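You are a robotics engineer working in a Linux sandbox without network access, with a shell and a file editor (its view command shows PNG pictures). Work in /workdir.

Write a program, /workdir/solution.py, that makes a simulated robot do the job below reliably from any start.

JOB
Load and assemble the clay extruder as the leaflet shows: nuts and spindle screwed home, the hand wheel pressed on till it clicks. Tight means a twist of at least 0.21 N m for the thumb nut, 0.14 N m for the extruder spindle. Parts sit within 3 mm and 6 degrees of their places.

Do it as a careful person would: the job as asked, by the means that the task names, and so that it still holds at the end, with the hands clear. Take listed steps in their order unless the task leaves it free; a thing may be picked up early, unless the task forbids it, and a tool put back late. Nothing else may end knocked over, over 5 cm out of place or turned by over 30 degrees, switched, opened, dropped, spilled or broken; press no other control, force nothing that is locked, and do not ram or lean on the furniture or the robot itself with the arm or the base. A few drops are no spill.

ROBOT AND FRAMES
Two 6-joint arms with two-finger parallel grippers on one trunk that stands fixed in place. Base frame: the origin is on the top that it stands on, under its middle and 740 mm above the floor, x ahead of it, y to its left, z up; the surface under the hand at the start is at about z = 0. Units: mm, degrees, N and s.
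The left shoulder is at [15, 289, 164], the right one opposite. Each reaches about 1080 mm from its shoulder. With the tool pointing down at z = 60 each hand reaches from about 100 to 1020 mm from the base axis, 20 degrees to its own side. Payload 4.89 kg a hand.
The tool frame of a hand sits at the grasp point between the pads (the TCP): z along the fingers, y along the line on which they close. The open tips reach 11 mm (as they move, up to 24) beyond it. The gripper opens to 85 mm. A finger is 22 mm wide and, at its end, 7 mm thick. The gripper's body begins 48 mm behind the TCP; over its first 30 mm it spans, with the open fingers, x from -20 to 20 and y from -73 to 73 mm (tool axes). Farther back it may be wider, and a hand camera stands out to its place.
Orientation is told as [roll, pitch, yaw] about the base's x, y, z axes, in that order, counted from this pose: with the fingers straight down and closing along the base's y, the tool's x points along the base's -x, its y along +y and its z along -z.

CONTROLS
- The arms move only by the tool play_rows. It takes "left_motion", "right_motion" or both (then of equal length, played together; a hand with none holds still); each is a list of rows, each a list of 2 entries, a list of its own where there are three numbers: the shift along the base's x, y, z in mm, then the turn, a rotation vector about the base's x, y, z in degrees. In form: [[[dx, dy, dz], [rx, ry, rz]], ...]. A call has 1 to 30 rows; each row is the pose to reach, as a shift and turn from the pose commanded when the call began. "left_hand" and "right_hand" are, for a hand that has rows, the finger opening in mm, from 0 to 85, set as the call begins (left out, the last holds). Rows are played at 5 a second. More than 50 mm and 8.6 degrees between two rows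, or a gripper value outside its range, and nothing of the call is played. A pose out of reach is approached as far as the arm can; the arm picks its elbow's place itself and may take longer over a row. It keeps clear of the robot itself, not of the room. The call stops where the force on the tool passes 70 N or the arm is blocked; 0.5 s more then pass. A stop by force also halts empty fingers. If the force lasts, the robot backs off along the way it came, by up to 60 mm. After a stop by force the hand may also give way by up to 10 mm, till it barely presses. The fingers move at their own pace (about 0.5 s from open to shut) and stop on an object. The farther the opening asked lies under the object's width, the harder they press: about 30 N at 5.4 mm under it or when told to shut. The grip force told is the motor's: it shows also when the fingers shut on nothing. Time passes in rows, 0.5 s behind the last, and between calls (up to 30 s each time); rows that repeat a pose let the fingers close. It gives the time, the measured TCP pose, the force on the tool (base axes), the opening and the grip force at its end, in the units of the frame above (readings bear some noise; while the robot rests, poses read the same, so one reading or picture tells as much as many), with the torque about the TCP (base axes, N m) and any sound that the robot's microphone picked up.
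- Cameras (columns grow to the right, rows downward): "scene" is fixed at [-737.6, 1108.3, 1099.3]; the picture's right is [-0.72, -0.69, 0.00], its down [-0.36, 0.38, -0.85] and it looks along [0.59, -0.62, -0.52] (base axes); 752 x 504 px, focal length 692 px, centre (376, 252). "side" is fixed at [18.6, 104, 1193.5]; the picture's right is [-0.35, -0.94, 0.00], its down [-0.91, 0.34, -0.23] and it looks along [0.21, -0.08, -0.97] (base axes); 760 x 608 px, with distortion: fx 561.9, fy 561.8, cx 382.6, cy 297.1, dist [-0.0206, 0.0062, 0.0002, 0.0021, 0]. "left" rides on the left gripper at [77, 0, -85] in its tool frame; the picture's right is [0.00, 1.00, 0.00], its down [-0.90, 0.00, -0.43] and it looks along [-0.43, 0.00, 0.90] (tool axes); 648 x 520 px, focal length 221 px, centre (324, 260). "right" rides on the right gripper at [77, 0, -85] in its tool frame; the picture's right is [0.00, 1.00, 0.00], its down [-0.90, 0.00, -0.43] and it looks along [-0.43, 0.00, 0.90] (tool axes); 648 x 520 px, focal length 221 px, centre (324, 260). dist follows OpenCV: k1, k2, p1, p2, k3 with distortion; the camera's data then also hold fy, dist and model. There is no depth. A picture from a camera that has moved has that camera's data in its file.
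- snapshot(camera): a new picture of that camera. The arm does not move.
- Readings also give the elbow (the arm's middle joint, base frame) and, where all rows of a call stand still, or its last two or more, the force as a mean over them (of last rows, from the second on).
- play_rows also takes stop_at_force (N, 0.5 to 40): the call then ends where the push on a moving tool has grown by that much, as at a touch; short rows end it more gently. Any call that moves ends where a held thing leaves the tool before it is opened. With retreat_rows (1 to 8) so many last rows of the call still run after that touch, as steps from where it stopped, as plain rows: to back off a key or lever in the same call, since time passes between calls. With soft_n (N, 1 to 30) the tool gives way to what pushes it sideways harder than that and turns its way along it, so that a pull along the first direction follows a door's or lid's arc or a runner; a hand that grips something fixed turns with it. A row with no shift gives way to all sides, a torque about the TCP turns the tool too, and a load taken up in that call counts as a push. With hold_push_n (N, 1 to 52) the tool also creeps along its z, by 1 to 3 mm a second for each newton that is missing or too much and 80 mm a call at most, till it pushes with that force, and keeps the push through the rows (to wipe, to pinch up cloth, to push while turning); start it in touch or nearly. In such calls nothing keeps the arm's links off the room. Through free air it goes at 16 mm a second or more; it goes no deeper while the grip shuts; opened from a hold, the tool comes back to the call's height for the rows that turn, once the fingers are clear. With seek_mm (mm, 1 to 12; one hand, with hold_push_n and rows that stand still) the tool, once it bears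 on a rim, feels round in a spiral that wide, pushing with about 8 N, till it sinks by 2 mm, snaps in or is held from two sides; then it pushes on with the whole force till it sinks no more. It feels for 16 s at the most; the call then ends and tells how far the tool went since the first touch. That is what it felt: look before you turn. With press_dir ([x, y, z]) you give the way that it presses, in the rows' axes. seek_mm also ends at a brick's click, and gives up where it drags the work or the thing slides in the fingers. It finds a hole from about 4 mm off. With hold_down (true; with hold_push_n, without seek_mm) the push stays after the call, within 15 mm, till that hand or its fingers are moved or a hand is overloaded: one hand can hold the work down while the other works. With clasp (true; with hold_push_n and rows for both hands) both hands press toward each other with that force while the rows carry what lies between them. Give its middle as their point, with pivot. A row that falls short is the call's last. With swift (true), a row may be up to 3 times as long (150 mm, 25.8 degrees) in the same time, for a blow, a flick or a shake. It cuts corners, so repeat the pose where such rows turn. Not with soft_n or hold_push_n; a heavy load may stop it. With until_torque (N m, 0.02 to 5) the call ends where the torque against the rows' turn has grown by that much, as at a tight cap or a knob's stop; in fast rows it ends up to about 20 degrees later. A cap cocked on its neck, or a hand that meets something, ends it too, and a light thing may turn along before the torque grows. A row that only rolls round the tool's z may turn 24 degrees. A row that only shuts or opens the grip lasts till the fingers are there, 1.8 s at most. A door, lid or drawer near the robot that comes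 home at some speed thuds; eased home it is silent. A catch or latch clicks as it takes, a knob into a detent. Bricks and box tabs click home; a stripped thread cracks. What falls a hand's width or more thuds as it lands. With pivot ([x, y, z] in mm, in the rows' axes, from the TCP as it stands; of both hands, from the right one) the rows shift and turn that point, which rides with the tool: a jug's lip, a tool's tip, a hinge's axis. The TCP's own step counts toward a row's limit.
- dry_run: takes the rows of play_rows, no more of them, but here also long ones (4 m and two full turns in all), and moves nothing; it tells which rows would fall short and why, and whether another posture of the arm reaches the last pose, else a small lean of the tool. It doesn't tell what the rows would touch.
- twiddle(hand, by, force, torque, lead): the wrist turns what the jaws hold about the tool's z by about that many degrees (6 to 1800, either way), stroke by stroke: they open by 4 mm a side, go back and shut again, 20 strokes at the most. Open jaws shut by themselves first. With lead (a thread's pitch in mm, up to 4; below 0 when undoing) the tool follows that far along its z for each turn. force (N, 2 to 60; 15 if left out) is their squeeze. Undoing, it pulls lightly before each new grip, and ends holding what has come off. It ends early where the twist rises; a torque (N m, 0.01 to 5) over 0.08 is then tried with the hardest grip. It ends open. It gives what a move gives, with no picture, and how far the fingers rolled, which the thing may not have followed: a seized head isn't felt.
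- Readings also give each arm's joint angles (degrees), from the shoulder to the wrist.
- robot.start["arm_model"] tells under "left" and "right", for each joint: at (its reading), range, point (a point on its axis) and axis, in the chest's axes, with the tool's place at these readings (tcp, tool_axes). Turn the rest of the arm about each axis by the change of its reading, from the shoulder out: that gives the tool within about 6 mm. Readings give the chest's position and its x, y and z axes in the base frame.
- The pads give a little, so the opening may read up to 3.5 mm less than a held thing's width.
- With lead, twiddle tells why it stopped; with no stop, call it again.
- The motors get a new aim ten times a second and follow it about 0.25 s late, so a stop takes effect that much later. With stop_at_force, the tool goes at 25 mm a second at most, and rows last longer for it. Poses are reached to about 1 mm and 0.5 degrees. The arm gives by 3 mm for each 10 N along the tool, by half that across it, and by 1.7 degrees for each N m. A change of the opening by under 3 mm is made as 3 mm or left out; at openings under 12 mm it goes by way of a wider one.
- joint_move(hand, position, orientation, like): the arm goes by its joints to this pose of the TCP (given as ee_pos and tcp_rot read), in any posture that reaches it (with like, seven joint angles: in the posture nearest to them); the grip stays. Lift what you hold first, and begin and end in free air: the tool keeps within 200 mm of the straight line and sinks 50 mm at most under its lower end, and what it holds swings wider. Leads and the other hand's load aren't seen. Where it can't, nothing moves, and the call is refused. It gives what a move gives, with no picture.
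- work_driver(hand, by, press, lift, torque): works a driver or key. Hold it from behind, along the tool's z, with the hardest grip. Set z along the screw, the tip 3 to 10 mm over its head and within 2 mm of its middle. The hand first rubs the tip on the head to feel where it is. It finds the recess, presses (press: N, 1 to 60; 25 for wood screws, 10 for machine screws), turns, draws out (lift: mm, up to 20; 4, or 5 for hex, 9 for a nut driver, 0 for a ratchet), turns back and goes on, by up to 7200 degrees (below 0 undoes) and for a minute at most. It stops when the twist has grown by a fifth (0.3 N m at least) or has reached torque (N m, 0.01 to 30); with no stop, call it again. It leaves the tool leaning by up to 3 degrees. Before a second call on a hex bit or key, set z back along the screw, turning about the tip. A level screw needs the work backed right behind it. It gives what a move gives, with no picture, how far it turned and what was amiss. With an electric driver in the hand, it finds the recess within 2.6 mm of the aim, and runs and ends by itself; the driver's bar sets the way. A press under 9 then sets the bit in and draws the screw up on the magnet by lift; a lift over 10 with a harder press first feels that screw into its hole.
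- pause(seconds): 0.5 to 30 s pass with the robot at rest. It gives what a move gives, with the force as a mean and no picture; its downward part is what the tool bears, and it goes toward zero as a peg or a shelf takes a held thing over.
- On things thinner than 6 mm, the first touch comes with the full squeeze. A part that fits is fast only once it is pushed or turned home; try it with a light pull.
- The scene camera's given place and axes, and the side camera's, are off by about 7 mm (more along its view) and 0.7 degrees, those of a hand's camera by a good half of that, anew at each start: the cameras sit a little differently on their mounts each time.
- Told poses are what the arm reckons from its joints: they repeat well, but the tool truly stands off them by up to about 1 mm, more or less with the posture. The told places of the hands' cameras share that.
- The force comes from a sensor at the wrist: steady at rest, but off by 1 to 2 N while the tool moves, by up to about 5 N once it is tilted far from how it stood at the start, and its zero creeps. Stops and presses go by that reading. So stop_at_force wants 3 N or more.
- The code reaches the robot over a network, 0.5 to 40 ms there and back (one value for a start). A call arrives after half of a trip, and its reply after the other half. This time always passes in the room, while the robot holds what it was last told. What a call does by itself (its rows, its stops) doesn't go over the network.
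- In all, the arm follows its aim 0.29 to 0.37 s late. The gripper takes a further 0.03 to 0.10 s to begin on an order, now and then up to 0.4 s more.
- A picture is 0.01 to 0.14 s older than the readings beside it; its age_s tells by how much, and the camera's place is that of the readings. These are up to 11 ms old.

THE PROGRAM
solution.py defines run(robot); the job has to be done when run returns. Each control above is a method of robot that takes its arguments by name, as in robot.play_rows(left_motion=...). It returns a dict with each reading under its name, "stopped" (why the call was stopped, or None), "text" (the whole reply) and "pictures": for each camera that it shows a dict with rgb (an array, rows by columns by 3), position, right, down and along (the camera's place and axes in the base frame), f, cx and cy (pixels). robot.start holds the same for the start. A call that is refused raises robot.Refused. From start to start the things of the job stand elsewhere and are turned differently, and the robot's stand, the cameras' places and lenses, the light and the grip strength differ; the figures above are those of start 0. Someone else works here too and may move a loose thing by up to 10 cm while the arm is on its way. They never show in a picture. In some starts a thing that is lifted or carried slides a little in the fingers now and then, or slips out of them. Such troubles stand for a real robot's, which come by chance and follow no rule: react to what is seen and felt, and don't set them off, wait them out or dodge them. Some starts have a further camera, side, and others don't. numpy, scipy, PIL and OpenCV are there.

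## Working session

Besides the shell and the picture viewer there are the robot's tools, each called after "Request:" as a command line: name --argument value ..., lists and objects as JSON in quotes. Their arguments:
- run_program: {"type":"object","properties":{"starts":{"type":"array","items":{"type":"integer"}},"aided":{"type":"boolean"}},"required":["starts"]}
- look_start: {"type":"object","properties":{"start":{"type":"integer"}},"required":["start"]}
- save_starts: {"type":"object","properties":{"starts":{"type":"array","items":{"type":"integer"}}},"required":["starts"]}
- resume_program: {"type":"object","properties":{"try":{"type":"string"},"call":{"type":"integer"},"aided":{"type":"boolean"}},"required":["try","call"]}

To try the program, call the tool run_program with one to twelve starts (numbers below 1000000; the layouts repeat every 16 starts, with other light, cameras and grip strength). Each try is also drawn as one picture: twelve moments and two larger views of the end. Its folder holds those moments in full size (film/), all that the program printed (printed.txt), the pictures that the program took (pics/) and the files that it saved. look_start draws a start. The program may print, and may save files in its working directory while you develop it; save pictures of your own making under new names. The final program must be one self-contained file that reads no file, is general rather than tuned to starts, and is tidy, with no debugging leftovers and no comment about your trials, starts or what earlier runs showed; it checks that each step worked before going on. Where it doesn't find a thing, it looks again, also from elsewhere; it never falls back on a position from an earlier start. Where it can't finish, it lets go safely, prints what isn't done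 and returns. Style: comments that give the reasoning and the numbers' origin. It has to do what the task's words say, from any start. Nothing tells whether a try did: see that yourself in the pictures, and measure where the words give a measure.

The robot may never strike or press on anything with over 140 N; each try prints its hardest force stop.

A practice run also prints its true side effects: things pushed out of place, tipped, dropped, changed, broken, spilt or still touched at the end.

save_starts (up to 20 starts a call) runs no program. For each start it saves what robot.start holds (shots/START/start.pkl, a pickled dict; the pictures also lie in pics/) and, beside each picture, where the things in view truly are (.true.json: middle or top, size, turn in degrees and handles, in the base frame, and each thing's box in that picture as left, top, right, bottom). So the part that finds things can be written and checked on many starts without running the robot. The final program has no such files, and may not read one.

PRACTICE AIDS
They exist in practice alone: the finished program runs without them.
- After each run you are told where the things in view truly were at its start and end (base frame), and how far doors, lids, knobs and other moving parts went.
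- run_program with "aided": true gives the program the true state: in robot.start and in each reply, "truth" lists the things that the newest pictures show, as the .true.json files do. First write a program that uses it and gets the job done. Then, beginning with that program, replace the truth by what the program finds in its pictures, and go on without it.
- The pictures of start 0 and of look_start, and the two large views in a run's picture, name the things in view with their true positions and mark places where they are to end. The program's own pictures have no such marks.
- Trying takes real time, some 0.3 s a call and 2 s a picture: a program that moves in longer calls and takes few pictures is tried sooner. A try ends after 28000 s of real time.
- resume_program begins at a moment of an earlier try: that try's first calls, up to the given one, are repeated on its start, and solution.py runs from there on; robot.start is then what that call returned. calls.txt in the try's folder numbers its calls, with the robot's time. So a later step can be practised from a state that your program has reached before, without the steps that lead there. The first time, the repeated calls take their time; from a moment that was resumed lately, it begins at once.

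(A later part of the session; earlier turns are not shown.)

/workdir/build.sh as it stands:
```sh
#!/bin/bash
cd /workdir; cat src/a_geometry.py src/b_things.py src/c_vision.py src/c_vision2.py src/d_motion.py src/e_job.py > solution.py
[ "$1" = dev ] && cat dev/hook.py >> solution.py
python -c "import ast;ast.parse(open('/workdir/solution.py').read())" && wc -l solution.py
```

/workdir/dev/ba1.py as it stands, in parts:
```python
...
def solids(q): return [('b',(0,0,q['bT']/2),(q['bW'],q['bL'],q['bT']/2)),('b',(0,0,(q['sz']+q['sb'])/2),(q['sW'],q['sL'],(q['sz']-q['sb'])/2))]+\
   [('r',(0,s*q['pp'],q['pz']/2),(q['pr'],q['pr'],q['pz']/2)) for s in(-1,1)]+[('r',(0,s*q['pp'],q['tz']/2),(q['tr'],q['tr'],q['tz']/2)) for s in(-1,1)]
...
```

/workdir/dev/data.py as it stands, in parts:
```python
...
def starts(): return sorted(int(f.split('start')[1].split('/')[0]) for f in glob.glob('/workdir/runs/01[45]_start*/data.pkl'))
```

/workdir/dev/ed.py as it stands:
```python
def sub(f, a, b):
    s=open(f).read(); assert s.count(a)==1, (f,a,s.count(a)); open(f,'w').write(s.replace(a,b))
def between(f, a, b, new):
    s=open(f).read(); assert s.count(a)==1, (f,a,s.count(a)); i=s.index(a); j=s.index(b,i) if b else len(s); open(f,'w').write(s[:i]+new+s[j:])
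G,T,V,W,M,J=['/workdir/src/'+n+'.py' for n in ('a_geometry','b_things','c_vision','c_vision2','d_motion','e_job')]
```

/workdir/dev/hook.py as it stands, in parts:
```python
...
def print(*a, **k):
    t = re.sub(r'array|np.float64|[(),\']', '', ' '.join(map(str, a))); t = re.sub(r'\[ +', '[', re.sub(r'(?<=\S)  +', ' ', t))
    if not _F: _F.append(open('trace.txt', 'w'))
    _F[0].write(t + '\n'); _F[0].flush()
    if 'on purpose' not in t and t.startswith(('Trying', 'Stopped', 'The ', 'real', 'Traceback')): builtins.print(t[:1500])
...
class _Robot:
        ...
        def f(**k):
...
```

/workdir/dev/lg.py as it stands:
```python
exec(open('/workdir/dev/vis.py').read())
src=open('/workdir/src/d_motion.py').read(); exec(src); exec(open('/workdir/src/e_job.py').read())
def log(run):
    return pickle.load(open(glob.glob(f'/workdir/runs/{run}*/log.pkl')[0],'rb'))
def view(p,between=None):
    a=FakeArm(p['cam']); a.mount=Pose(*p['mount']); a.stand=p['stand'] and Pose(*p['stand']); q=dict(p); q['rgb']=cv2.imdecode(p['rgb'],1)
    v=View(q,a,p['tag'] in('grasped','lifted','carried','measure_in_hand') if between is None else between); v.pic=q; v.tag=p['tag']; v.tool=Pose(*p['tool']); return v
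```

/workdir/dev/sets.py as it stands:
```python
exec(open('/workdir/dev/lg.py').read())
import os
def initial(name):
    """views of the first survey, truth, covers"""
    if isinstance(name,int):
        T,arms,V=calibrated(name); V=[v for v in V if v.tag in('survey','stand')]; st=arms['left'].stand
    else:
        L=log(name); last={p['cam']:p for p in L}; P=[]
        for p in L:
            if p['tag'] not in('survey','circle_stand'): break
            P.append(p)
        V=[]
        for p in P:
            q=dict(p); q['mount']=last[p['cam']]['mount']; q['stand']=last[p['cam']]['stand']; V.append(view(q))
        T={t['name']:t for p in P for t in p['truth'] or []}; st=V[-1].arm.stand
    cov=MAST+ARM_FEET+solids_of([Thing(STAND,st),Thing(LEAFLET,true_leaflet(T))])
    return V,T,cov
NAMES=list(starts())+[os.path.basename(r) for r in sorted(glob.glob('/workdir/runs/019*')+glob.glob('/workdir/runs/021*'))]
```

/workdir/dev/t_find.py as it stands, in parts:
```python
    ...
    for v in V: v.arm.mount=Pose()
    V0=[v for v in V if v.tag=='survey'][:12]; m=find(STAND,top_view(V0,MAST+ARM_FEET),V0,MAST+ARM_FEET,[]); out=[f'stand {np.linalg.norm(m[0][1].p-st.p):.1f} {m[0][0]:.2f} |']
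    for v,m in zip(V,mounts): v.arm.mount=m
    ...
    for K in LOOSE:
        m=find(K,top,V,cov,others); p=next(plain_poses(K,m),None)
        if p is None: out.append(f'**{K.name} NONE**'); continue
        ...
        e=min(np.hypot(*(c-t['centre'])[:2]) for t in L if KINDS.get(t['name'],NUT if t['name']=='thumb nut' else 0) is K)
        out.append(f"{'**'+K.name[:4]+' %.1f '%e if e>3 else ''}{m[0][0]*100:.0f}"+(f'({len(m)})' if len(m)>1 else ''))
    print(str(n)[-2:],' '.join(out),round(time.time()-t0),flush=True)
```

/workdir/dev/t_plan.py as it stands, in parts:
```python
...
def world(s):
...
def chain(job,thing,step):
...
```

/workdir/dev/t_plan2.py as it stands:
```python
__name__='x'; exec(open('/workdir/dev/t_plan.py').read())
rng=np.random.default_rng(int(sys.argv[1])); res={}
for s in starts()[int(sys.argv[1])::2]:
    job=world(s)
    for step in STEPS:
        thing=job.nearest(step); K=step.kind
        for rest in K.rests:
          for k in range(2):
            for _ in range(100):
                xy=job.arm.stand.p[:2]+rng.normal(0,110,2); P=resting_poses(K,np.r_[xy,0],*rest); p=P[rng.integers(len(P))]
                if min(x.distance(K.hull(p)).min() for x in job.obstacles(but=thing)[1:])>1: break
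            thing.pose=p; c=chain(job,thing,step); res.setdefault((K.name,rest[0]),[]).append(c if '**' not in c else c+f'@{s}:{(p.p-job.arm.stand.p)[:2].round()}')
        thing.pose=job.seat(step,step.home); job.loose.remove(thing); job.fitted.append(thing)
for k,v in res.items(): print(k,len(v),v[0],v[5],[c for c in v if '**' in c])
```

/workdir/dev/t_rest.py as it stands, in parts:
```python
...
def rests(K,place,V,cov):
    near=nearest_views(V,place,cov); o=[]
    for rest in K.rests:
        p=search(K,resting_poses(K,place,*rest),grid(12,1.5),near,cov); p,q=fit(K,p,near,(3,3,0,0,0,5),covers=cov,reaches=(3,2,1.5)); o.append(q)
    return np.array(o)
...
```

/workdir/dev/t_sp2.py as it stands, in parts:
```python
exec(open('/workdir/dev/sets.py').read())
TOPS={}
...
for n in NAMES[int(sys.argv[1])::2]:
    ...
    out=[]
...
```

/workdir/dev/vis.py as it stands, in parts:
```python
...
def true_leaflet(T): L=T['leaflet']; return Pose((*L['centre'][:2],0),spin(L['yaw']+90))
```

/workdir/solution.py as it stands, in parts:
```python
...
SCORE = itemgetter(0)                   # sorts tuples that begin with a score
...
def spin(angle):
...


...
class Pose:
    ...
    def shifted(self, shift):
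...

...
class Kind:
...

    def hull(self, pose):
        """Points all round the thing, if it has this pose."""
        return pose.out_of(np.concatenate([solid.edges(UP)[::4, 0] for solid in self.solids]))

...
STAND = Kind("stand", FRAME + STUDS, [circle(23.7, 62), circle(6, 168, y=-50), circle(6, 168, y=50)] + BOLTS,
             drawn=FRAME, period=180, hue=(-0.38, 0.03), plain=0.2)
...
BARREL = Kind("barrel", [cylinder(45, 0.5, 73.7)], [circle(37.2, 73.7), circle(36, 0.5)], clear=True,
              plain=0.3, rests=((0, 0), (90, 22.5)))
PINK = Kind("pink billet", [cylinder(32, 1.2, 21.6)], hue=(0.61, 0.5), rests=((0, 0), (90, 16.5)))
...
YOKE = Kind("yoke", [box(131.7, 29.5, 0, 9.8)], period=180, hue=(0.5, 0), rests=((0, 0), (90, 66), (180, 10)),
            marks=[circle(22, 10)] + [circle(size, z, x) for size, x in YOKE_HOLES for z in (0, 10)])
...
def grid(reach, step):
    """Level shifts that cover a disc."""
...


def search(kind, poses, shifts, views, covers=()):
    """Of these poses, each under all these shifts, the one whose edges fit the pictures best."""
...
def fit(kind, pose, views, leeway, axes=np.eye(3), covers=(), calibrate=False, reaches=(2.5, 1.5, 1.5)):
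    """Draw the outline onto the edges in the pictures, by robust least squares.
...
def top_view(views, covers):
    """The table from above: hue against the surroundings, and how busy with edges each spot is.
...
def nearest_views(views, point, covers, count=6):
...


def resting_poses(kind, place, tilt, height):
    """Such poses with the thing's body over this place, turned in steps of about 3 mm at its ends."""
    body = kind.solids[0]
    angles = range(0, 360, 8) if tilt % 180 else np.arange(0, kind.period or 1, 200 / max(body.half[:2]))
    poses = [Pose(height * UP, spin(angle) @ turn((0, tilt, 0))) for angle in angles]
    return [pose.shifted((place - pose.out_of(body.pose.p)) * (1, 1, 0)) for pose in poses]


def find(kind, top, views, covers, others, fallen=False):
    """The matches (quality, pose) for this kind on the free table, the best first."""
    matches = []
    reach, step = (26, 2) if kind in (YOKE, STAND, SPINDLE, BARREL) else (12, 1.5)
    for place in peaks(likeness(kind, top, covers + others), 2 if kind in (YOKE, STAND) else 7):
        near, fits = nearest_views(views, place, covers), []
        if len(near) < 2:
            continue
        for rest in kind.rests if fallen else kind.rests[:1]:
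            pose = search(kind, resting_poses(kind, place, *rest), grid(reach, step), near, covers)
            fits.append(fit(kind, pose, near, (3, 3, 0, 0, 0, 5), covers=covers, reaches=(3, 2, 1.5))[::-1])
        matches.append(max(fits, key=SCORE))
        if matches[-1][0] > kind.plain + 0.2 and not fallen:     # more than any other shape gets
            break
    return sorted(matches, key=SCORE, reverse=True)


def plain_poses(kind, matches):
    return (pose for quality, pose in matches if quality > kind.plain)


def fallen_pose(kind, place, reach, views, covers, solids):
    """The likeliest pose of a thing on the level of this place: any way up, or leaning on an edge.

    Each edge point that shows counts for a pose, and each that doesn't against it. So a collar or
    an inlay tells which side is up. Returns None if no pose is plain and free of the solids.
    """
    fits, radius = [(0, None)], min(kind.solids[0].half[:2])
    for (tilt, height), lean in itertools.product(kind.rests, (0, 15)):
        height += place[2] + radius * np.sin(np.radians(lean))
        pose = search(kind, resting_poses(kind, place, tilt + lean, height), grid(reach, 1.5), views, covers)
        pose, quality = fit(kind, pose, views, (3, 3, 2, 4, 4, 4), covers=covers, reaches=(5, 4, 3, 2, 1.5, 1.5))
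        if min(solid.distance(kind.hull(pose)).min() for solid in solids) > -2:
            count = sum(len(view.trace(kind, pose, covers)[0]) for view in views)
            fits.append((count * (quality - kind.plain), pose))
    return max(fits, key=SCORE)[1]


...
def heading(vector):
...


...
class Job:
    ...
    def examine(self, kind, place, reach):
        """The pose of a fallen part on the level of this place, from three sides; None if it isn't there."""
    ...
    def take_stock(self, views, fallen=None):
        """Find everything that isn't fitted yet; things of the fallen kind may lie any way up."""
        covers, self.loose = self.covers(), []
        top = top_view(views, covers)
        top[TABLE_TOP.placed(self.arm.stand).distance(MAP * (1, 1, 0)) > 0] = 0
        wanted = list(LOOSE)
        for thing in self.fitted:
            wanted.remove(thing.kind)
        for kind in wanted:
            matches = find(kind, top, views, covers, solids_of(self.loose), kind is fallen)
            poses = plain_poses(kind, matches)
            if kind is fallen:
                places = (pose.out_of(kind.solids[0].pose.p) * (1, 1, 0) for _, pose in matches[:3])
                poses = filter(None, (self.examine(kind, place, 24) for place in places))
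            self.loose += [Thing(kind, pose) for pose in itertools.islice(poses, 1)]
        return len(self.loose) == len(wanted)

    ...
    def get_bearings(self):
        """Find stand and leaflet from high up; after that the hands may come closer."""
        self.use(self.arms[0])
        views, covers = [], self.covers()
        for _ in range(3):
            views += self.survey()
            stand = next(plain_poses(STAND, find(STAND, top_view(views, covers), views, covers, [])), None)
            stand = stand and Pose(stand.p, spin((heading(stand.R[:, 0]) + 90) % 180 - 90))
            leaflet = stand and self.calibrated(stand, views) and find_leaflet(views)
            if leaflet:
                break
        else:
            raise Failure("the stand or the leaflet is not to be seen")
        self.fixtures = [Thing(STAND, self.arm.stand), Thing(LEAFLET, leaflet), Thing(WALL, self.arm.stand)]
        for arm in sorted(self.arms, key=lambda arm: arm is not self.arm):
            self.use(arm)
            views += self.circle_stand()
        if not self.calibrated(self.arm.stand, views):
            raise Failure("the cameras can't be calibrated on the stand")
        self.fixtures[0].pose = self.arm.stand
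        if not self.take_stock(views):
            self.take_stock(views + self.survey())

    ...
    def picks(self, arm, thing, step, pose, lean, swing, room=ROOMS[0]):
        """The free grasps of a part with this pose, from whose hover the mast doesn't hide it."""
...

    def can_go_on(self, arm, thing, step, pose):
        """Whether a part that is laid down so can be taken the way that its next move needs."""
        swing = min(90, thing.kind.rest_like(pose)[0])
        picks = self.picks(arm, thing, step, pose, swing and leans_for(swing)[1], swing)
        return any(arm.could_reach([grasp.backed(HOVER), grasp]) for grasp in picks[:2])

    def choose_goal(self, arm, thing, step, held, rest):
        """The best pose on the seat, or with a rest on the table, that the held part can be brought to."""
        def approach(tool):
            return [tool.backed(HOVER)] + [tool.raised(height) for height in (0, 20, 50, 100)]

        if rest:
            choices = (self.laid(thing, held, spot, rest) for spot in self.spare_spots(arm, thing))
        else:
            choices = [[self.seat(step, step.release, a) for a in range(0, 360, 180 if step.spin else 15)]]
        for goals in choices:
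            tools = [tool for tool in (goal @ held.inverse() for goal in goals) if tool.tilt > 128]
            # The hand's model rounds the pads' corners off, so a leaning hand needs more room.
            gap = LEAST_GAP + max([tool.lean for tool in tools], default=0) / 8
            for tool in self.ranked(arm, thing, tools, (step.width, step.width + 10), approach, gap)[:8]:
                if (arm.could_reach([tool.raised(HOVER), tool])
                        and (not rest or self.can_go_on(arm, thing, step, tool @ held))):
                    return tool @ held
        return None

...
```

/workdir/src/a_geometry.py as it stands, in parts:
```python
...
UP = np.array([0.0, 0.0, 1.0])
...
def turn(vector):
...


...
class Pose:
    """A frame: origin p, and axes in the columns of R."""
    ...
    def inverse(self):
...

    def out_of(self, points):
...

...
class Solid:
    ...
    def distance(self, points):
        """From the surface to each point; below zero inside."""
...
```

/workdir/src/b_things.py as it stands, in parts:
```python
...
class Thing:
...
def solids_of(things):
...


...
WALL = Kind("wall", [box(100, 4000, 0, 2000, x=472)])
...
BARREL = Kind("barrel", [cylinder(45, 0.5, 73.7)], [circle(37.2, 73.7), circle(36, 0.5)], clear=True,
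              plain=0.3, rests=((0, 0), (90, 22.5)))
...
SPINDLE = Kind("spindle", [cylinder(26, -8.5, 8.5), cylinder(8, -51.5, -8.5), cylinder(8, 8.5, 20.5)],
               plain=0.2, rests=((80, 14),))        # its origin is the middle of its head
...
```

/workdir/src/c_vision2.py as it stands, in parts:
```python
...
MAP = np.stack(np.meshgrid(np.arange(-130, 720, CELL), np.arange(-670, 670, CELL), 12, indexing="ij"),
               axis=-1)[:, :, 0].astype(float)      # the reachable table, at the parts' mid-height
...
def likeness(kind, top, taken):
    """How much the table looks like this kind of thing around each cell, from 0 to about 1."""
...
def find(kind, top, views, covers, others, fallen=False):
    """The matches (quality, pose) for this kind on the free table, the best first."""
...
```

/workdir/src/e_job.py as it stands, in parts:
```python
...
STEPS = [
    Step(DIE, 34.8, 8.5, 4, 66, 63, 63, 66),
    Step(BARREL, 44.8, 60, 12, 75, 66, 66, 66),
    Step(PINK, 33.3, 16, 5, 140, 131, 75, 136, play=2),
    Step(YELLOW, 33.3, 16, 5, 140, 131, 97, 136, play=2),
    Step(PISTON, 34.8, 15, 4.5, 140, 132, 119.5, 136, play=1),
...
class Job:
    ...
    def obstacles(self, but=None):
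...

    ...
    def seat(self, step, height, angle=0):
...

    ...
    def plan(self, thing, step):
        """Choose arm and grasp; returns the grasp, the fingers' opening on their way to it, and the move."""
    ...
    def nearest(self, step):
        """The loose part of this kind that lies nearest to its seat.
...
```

```bash
cd /workdir; python - <<'EOF'
s=open('dev/t_sp2.py').read()
i=s.index("    out=[]")
s=s[:i]+"""    others+=solids_of([Thing(BARREL,Pose((*T['extruder barrel']['centre'][:2],0)))])
    K=SPINDLE; pl=K.plain; K.plain=1; m=find(K,top,V,cov,others); K.plain=pl; lk=likeness(K,top,cov+others)
    r=[(q,lk[np.unravel_index(np.argmin(np.linalg.norm(MAP[...,:2]-p.p[:2],axis=-1)),lk.shape)],np.hypot(*(p.out_of(-15.5*UP)-T['extruder spindle']['centre'])[:2])) for q,p in m]
    t=[x for x in r if x[2]<7]; f=max([x for x in r if x[2]>50] or [(0,0,0)],key=lambda x:x[0]*x[1])
    print(str(n)[-2:],'true q %.2f l %.2f e %.1f'%t[0],'false q %.2f l %.2f'%f[:2],'near',[(round(a,2),round(float(b),2),round(c)) for a,b,c in np.array(r).tolist() if 7<c<50],flush=True)
"""
open('dev/t_sp3.py','w').write(s)
EOF
(python dev/t_sp3.py 0 > tmp/o0.txt 2>&1 &  python dev/t_sp3.py 1 > tmp/o1.txt 2>&1; wait); cat tmp/o0.txt tmp/o1.txt
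```

```text
16 true q 0.33 l 0.71 e 0.8 false q 0.17 l 0.30 near [(0.26, 0.67, 13)]
18 true q 0.33 l 0.92 e 1.1 false q 0.19 l 0.23 near []
20 true q 0.40 l 0.64 e 0.1 false q 0.18 l 0.21 near [(0.15, 0.45, 24)]
22 true q 0.43 l 0.92 e 0.9 false q 0.17 l 0.17 near [(0.2, 0.5, 13)]
24 true q 0.27 l 0.83 e 4.7 false q 0.15 l 0.27 near [(0.18, 0.14, 27)]
26 true q 0.41 l 0.78 e 2.1 false q 0.16 l 0.24 near [(0.25, 0.43, 15)]
28 true q 0.31 l 0.91 e 1.4 false q 0.17 l 0.22 near [(0.2, 0.16, 31)]
30 true q 0.41 l 0.93 e 1.1 false q 0.17 l 0.31 near [(0.27, 0.0, 43)]
32 true q 0.37 l 0.61 e 0.6 false q 0.20 l 0.19 near [(0.25, 0.64, 12)]
34 true q 0.31 l 0.95 e 0.3 false q 0.16 l 0.09 near []
36 true q 0.41 l 0.78 e 0.8 false q 0.16 l 0.29 near [(0.18, 0.59, 25)]
38 true q 0.27 l 0.91 e 1.5 false q 0.09 l 0.30 near [(0.19, 0.71, 13)]
40 true q 0.28 l 0.84 e 4.6 false q 0.16 l 0.23 near [(0.19, 0.11, 26)]
43 true q 0.34 l 0.57 e 1.8 false q 0.16 l 0.21 near [(0.18, 0.35, 31)]
42 true q 0.35 l 0.90 e 1.2 false q 0.16 l 0.24 near [(0.23, 0.34, 18)]
45 true q 0.41 l 0.35 e 0.8 false q 0.15 l 0.13 near []
47 true q 0.30 l 0.76 e 3.5 false q 0.16 l 0.24 near []
49 true q 0.44 l 0.56 e 1.1 false q 0.17 l 0.21 near []
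17 true q 0.35 l 0.39 e 1.5 false q 0.17 l 0.32 near []
19 true q 0.40 l 0.90 e 0.9 false q 0.20 l 0.42 near [(0.21, 0.49, 16)]
21 true q 0.34 l 0.45 e 1.8 false q 0.16 l 0.25 near []
23 true q 0.38 l 0.41 e 1.5 false q 0.15 l 0.34 near []
25 true q 0.43 l 0.61 e 1.4 false q 0.16 l 0.22 near [(0.22, 0.43, 26)]
27 true q 0.35 l 0.55 e 1.7 false q 0.23 l 0.14 near [(0.2, 0.45, 22)]
29 true q 0.42 l 0.30 e 2.7 false q 0.16 l 0.24 near []
31 true q 0.32 l 0.81 e 2.4 false q 0.13 l 0.27 near []
33 true q 0.38 l 0.59 e 0.3 false q 0.15 l 0.30 near [(0.19, 0.1, 20)]
35 true q 0.38 l 0.89 e 1.0 false q 0.20 l 0.62 near []
37 true q 0.37 l 0.74 e 3.2 false q 0.18 l 0.16 near []
39 true q 0.37 l 0.31 e 1.3 false q 0.17 l 0.29 near []
41 true q 0.42 l 0.51 e 1.5 false q 0.17 l 0.21 near [(0.22, 0.38, 29)]
47 true q 0.29 l 0.79 e 0.8 false q 0.13 l 0.22 near []
44 true q 0.35 l 0.92 e 0.9 false q 0.16 l 0.25 near [(0.21, 0.92, 23)]
46 true q 0.35 l 0.89 e 1.6 false q 0.19 l 0.26 near []
48 true q 0.36 l 0.68 e 0.3 false q 0.18 l 0.20 near [(0.25, 0.79, 12)]
50 true q 0.29 l 0.89 e 1.5 false q 0.14 l 0.13 near [(0.18, 0.38, 9)]
```

```bash
cd /workdir; python - <<'EOF'
exec(open('dev/ed.py').read())
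between(W,'def find(kind','def fallen_pose','''def find(kind, top, views, covers, others, fallen=False):
    """Poses of this kind on the free table, the likeliest first. Unless it has fallen, only plain ones."""
    matches, alike = [], likeness(kind, top, covers + others)
    reach, step = (26, 2) if kind in (YOKE, STAND, SPINDLE, BARREL) else (12, 1.5)
    for place in peaks(alike, 2 if kind in (YOKE, STAND) else 7):
        near, fits = nearest_views(views, place, covers), []
        if len(near) < 2:
            continue
        for rest in kind.rests if fallen else kind.rests[:1]:
            pose = search(kind, resting_poses(kind, place, *rest), grid(reach, step), near, covers)
            fits.append(fit(kind, pose, near, (3, 3, 0, 0, 0, 5), covers=covers, reaches=(3, 2, 1.5))[::-1])
        quality, pose = max(fits, key=SCORE)
        if fallen or quality > kind.plain:
            # An outline may stray onto some long edge nearby, so the look of the place counts too.
            cell = np.argmin(np.linalg.norm(MAP - kind.middle(pose), axis=-1))
            matches.append((quality * alike.flat[cell] ** 0.5, pose))
        if quality > kind.plain + 0.2 and not fallen:     # more than a thing of any other shape gets
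            break
    return [pose for _, pose in sorted(matches, key=SCORE, reverse=True)]


''')
sub(W,"""    body = kind.solids[0]
    angles = range(0, 360, 8) if tilt % 180 else np.arange(0, kind.period or 1, 200 / max(body.half[:2]))""","""    angles = range(0, 360, 8) if tilt % 180 else np.arange(0, kind.period or 1, 200 / kind.solids[0].half[0])""")
sub(W,"pose.shifted((place - pose.out_of(body.pose.p)) * (1, 1, 0))","pose.shifted((place - kind.middle(pose)) * (1, 1, 0))")
sub(T,"    def hull(self, pose):",'''    def middle(self, pose):
        """The middle of its body, if it has this pose."""
        return pose.out_of(self.solids[0].pose.p)

    def hull(self, pose):''')
sub(T,"plain=0.3, rests","plain=0.27, rests")
between(J,"            matches = find(kind, top","        return len(self.loose)","""            poses = find(kind, top, views, covers, solids_of(self.loose), kind is fallen)
            if kind is fallen:
                poses = filter(None, (self.examine(kind, kind.middle(pose) * (1, 1, 0), 24) for pose in poses[:3]))
            self.loose += [Thing(kind, pose) for pose in itertools.islice(poses, 1)]
""")
sub(J,"""            stand = next(plain_poses(STAND, find(STAND, top_view(views, covers), views, covers, [])), None)
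            stand = stand and Pose(stand.p, spin((heading(stand.R[:, 0]) + 90) % 180 - 90))
""","""            stands = find(STAND, top_view(views, covers), views, covers, [])
            stand = stands and Pose(stands[0].p, spin((heading(stands[0].R[:, 0]) + 90) % 180 - 90))
""")
sub(W,"200 / kind.solids[0].half[0])","200 / max(kind.solids[0].half[:2]))")
s=open('dev/t_find.py').read()
s=s.replace("{np.linalg.norm(m[0][1].p-st.p):.1f} {m[0][0]:.2f}","{np.linalg.norm(m[0].p-st.p):.1f}").replace("p=next(plain_poses(K,m),None)","p=m[0] if m else None")
i=s.index("        out.append(f\"{'**'+K"); j=s.index("    print(str(n)")
s=s[:i]+"        if e>3: out.append(f'{K.name} {e:.1f}')\n"+s[j:]
open('dev/t_find.py','w').write(s)
EOF
(python dev/t_find.py 0 > tmp/o0.txt 2>&1 &  python dev/t_find.py 1 > tmp/o1.txt 2>&1; wait); cat tmp/o0.txt tmp/o1.txt | tr '\n' ';'; ./build.sh dev; (echo "SEED = 2; CHANCE = 0.6"; cat dev/drop.py) >> solution.py
```

```text
Still running in the background as job /tmp/bash_jobs.1000/bdc6ca5cef96 (pid 5566).
```

```bash
cat /tmp/bash_jobs.1000/bdc6ca5cef96/stdout /tmp/bash_jobs.1000/bdc6ca5cef96/stderr; cd /workdir; python -m pyflakes solution.py 2>/dev/null | head; sed -n 1,33p dev/t_plan.py | cut -c1-220
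```

```text
16 stand 2.8 | 39;18 stand 2.2 | 39;20 stand 2.4 | 22;22 stand 1.4 | 24;24 stand 3.8 | 42;26 stand 5.9 | 26;28 stand 6.7 | 45;30 stand 4.6 | 28;32 stand 3.1 | 40;34 stand 0.8 | 29;36 stand 3.4 | 22;38 stand 0.3 | 33;40 stand 6.6 | spindle 4.6 36;43 stand 7.0 | 35;42 stand 2.5 | 37;45 stand 3.5 | 22;47 stand 1.8 | spindle 3.5 36;49 stand 2.4 | 20;17 stand 7.2 | 33;19 stand 4.5 | 31;21 stand 4.1 | 34;23 stand 0.9 | 39;25 stand 7.6 | 24;27 stand 1.7 | 44;29 stand 2.1 | 21;31 stand 1.7 | 40;33 stand 0.6 | 35;35 stand 4.5 | 28;37 stand 1.3 | spindle 3.2 33;39 stand 1.4 | 31;41 stand 2.2 | 21;47 stand 2.1 | 34;44 stand 7.2 | 38;46 stand 4.1 | 31;48 stand 0.3 | 32;50 stand 1.9 | 31;1476 solution.py
exec(open('/workdir/dev/lg.py').read())
class R:
    class Refused(Exception): pass
    def __init__(s):
        s.start={'left_ee_pos':[400,430,330],'left_tcp_rot':[0,0,0],'right_ee_pos':[400,-430,330],'right_tcp_rot':[0,0,0],'left_opening':85,'right_opening':85}; s.n=0
    def dry_run(s,**k): s.n+=1; return {'text':'every row is in reach'}
def world(s):
    T,arms,V=calibrated(s); r=R(); job=Job(r); job.park=lambda:None
    for a in job.arms: a.stand=arms[a.name].stand
    job.fixtures=[Thing(STAND,job.arm.stand),Thing(LEAFLET,true_leaflet(T))]
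    V=[v for v in V if v.tag in('survey','stand')]
    f=f'/workdir/tmp/stock{s}.pkl'
    if not os.path.exists(f):
        job.take_stock(V); pickle.dump([(LOOSE.index(t.kind),t.pose.p,t.pose.R) for t in job.loose],open(f,'wb'))
    job.loose=[Thing(LOOSE[i],Pose(p,Rm)) for i,p,Rm in pickle.load(open(f,'rb'))]
    return job
def chain(job,thing,step):
    out=''
    for k in range(5):
        try: held,op,goal,aim=job.plan(thing,step)
        except Failure: return out+'**NONE'
        g=thing.pose@held.inverse(); out+=f"{job.arm.name[0]}{g.lean:.0f}{'t' if op-step.width<10 else ''}"+('' if aim is None else f">{aim[0]}({goal.p[0]:.0f},{goal.p[1]:.0f})")
        if aim is None: return out
        thing.pose=goal
    return out+'**LOOP'
import os
if __name__=='__main__':
  for s in starts()[int(sys.argv[1])::2]:
    job=world(s); t0=time.time(); o=[]
    for step in STEPS:
        thing=job.nearest(step); o.append(step.kind.name[:3]+':'+chain(job,thing,step))
        thing.pose=job.seat(step,step.home); job.loose.remove(thing); job.fitted.append(thing)
    print(s,*o,job.arm.robot.n,round(time.time()-t0),flush=True)
```

```bash
cd /workdir; python - <<'EOF'
s=open('dev/t_plan.py').read()
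s=s.replace("true_leaflet(T))]","true_leaflet(T)),Thing(WALL,job.arm.stand)]")
s=s.replace("try: held,op,goal,aim=job.plan(thing,step)","try: g,op,m=job.plan(thing,step); goal,aim=m.goal,m.rest")
s=s.replace("g=thing.pose@held.inverse(); out+=","out+='e'*m.step.endwise+").replace("op-step.width","op-m.step.width").replace("({goal.p[0]:.0f},{goal.p[1]:.0f})"," ")
open('dev/t_plan.py','w').write(s)
open('dev/t_plan2.py','w').write('''exec(open('/workdir/dev/t_plan.py').read().split("if __name__")[0])
rng=np.random.default_rng(int(sys.argv[1])); t0=time.time()
for s in starts()[int(sys.argv[1])::4]:
    job=world(s); o=[]
    for step in STEPS:
        thing=job.nearest(step); K=step.kind
        for rest in K.rests[1:] or K.rests:
            if K is YOKE and rest[0]==90: continue
            for _ in range(999):
                pose=Pose((*(job.arm.stand.p[:2]+rng.uniform(-1,1,2)*(220,330)),rest[1]),spin(rng.uniform(0,360))@turn((0,rest[0],0)))
                d=min(x.distance(K.hull(pose)).min() for x in job.obstacles(but=thing)[1:])
                if 0<d<(6 if rest[0]==90 else 60): break
            thing.pose=pose; r=chain(job,thing,step); o.append(f'{K.name[:3]}{rest[0]}:'+r+(str((pose.p-job.arm.stand.p)[:2].round()) if '**' in r else ''))
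        thing.pose=job.seat(step,step.home); job.loose.remove(thing); job.fitted.append(thing)
    print(s,' | '.join(o),round(time.time()-t0),flush=True)
''')
EOF
(timeout 500 python dev/t_plan2.py 0 > tmp/o0.txt 2>&1 &  timeout 500 python dev/t_plan2.py 1 > tmp/o1.txt 2>&1; wait); cat tmp/o0.txt tmp/o1.txt
```

```text
16 sta90:**NONE[188. 309.] | bar90:r0>90 r48 | pin90:r0>90 r40>0 r0 | yel90:r35>90 r40>0 r0 | pis90:l0t>90 l40>0 l0 | yok180:l40>90 l48>0 l0 | thu90:r40 | thu180:r48>90 r40 | thu90:er0>90 l40 | thu180:r48>90 r40 | spi80:r35 | han90:**NONE[171.  87.] | han180:r40>90 r40 8
20 sta90:r0>90 r48>0 r0 | bar90:er0>90 r0>90 r48 | pin90:r20>90 r40>0 r0 | yel90:**NONE[165. 292.] | pis90:l0>90 l40>0 l0 | yok180:l40>90 l48>0 l0 | thu90:r20t>90 r40 | thu180:l48>90 l40 | thu90:l40 | thu180:l48>90 l40 | spi80:r35 | han90:r45t>90 r40 | han180:r40>90 r40 17
24 sta90:er0>90 r0>90 r48>0 r0 | bar90:r48 | pin90:r20t>90 r40>0 r0 | yel90:r35>90 r40>0 r0 | pis90:**NONE[ -65. -303.] | yok180:r40>90 r48>0 r0 | thu90:**NONE[ -70. -321.] | thu180:r48>90 r40 | thu90:**NONE[-58.  -3.] | thu180:l48>90 l40 | spi80:l0>80 l35 | han90:el0>90 l0>90 l40 | han180:l40>90 l40 25
28 sta90:l35t>90 l48>0 l0 | bar90:l48 | pin90:**NONE[209.  50.] | yel90:el20>90 l0>90 l40>0 l0 | pis90:l20>90 l40>0 l0 | yok180:r40>90 r48>0 r0 | thu90:**NONE[186. 175.] | thu180:l48>90 l40 | thu90:el35>90 l0>90 l40 | thu180:l48>90 l40 | spi80:l50 | han90:er20>90 r40 | han180:l40>90 l40 34
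17 sta90:**NONE[  5. 298.] | bar90:r0>90 r48 | pin90:r40>0 r0 | yel90:**NONE[ 75. 127.] | pis90:er45>90 r0>90 r40>0 r0 | yok180:r40>90 r48>0 r0 | thu90:er35t>90 r0>90 r40 | thu180:r48>90 r40 | thu90:l40t | thu180:r48>90 r40 | spi80:r20>80 r35 | han90:r40 | han180:l62>90 r40 12
21 sta90:er20>90 r0>90 r48>0 r0 | bar90:**NONE[-147.  274.] | pin90:r40>0 r0 | yel90:el45>90 l0>90 r40>0 r0 | pis90:**NONE[ -11. -134.] | yok180:l20>180 l40>90 l48>0 l0 | thu90:**NONE[-59.  11.] | thu180:l48t>90 l40 | thu90:r0>90 r48 | thu180:r0>180 r48>90 r40 | spi80:**NONE[-56. 240.] | han90:el20>90 l0>90 l40 | han180:l40>90 l40 23
25 sta90:**NONE[144. 106.] | bar90:**NONE[-197.  -78.] | pin90:l20>90 l40>0 l0 | yel90:r40>0 r0 | pis90:r20>90 r40>0 r0 | yok180:r20>180 r40>90 r48>0 r0 | thu90:l20>90 l40 | thu180:l48>90 l40 | thu90:**NONE[ -11. -171.] | thu180:l48>90 l40 | spi80:l35 | han90:el0t>90 l40 | han180:r40>90 r40 32
29 sta90:r0>90 r48>0 r0 | bar90:r48 | pin90:r0>90 r40>0 r0 | yel90:el0t>90 l40>0 l0 | pis90:r0>90 r40>0 r0 | yok180:r40>90 r48>0 r0 | thu90:l40 | thu180:l48>90 l40 | thu90:**NONE[129. 129.] | thu180:l48>90 l40 | spi80:l35>80 r35 | han90:er20>90 r0>90 r40 | han180:l40>90 l40 40
```

```bash
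cd /workdir; python - <<'EOF'
exec(open('dev/ed.py').read())
sub(J,"def can_go_on(self, arm, thing, step, pose):","def can_go_on(self, arm, thing, pose):")
sub(J,"self.picks(arm, thing, step, pose, swing and","self.picks(arm, thing, STEPS[len(self.fitted)], pose, swing and")
sub(J,"self.can_go_on(arm, thing, step, tool @ held)","self.can_go_on(arm, thing, tool @ held)")
EOF
timeout 250 python dev/t_plan.py 0 > tmp/o0.txt 2>&1 &  timeout 250 python dev/t_plan.py 1 > tmp/o1.txt 2>&1; wait; cat tmp/o0.txt tmp/o1.txt;  ./build.sh dev; (echo "SEED = 2; CHANCE = 0.6"; cat dev/drop.py) >> solution.py
```

```text
16 sta:r35>0 r0 bar:r0 pin:l20>0 l0 yel:l0 pis:r0 yok:r0 thu:r20 thu:r0 spi:r0>80 r35 han:r0 54 4
18 sta:r35>0 r0 bar:l0 pin:l0 yel:l0 pis:l0 yok:r0 thu:r0 thu:r0 spi:r35 han:r0 37 3
20 sta:l0 bar:l0 pin:l35>0 l0 yel:l0 pis:r0 yok:r0 thu:r20 thu:r0 spi:r0>80 r35 han:r35 35 2
22 sta:l0 bar:l0 pin:l0 yel:l0 pis:l0 yok:r0 thu:l0 thu:l0 spi:r35 han:r0 20 1
24 sta:l20>0 l0 bar:l0 pin:l0 yel:l20>0 l0 pis:r0 yok:r0 thu:l0 thu:r0 spi:r35 han:r0 56 5
26 sta:r0 bar:l20 pin:l0 yel:l0 pis:r0 yok:r0 thu:r20 thu:r0 spi:r0>80 r35 han:r0 28 1
28 sta:l0 bar:l0 pin:l0 yel:l0 pis:r0 yok:r0 thu:r0 thu:r0 spi:r50 han:r0 20 1
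30 sta:l0 bar:l0 pin:l20>0 l0 yel:r0 pis:r0 yok:r0 thu:r0 thu:r0 spi:l35 han:l0 33 2
17 sta:l0 bar:r0 pin:l20>0 l0 yel:r0 pis:r20>0 r0 yok:r0 thu:r0 thu:r20 spi:l0>80 l35 han:r35 54 4
19 sta:l0 bar:l0 pin:r0 yel:l0 pis:r35>0 r0 yok:r0 thu:r0 thu:r0 spi:l35 han:r20 29 3
21 sta:r20>0 r0 bar:l0 pin:l0 yel:r0 pis:l0 yok:r0 thu:r0 thu:l0 spi:r0>80 r35 han:l0 46 4
23 sta:l0t bar:l0 pin:r0 yel:r0 pis:r0 yok:r0 thu:r0 thu:l0 spi:r35 han:r0 30 3
25 sta:r0 bar:l0 pin:l0 yel:l0 pis:l0 yok:l20 thu:r0 thu:r0 spi:r35 han:r0 20 1
27 sta:l35>0 r0 bar:l0 pin:l0 yel:l0 pis:l0 yok:l0 thu:r0 thu:r20 spi:r0>80 r35 han:r0 36 2
29 sta:l0 bar:l0 pin:l20>0 l0 yel:l0 pis:r0 yok:r0 thu:r0 thu:r0 spi:r35 han:r20 33 3
31 sta:l20>0 l0 bar:l0 pin:l0 yel:l0 pis:r20>0 r0 yok:r0 thu:r0 thu:r0 spi:r20>80 r35 han:r0 61 5
1476 solution.py
```

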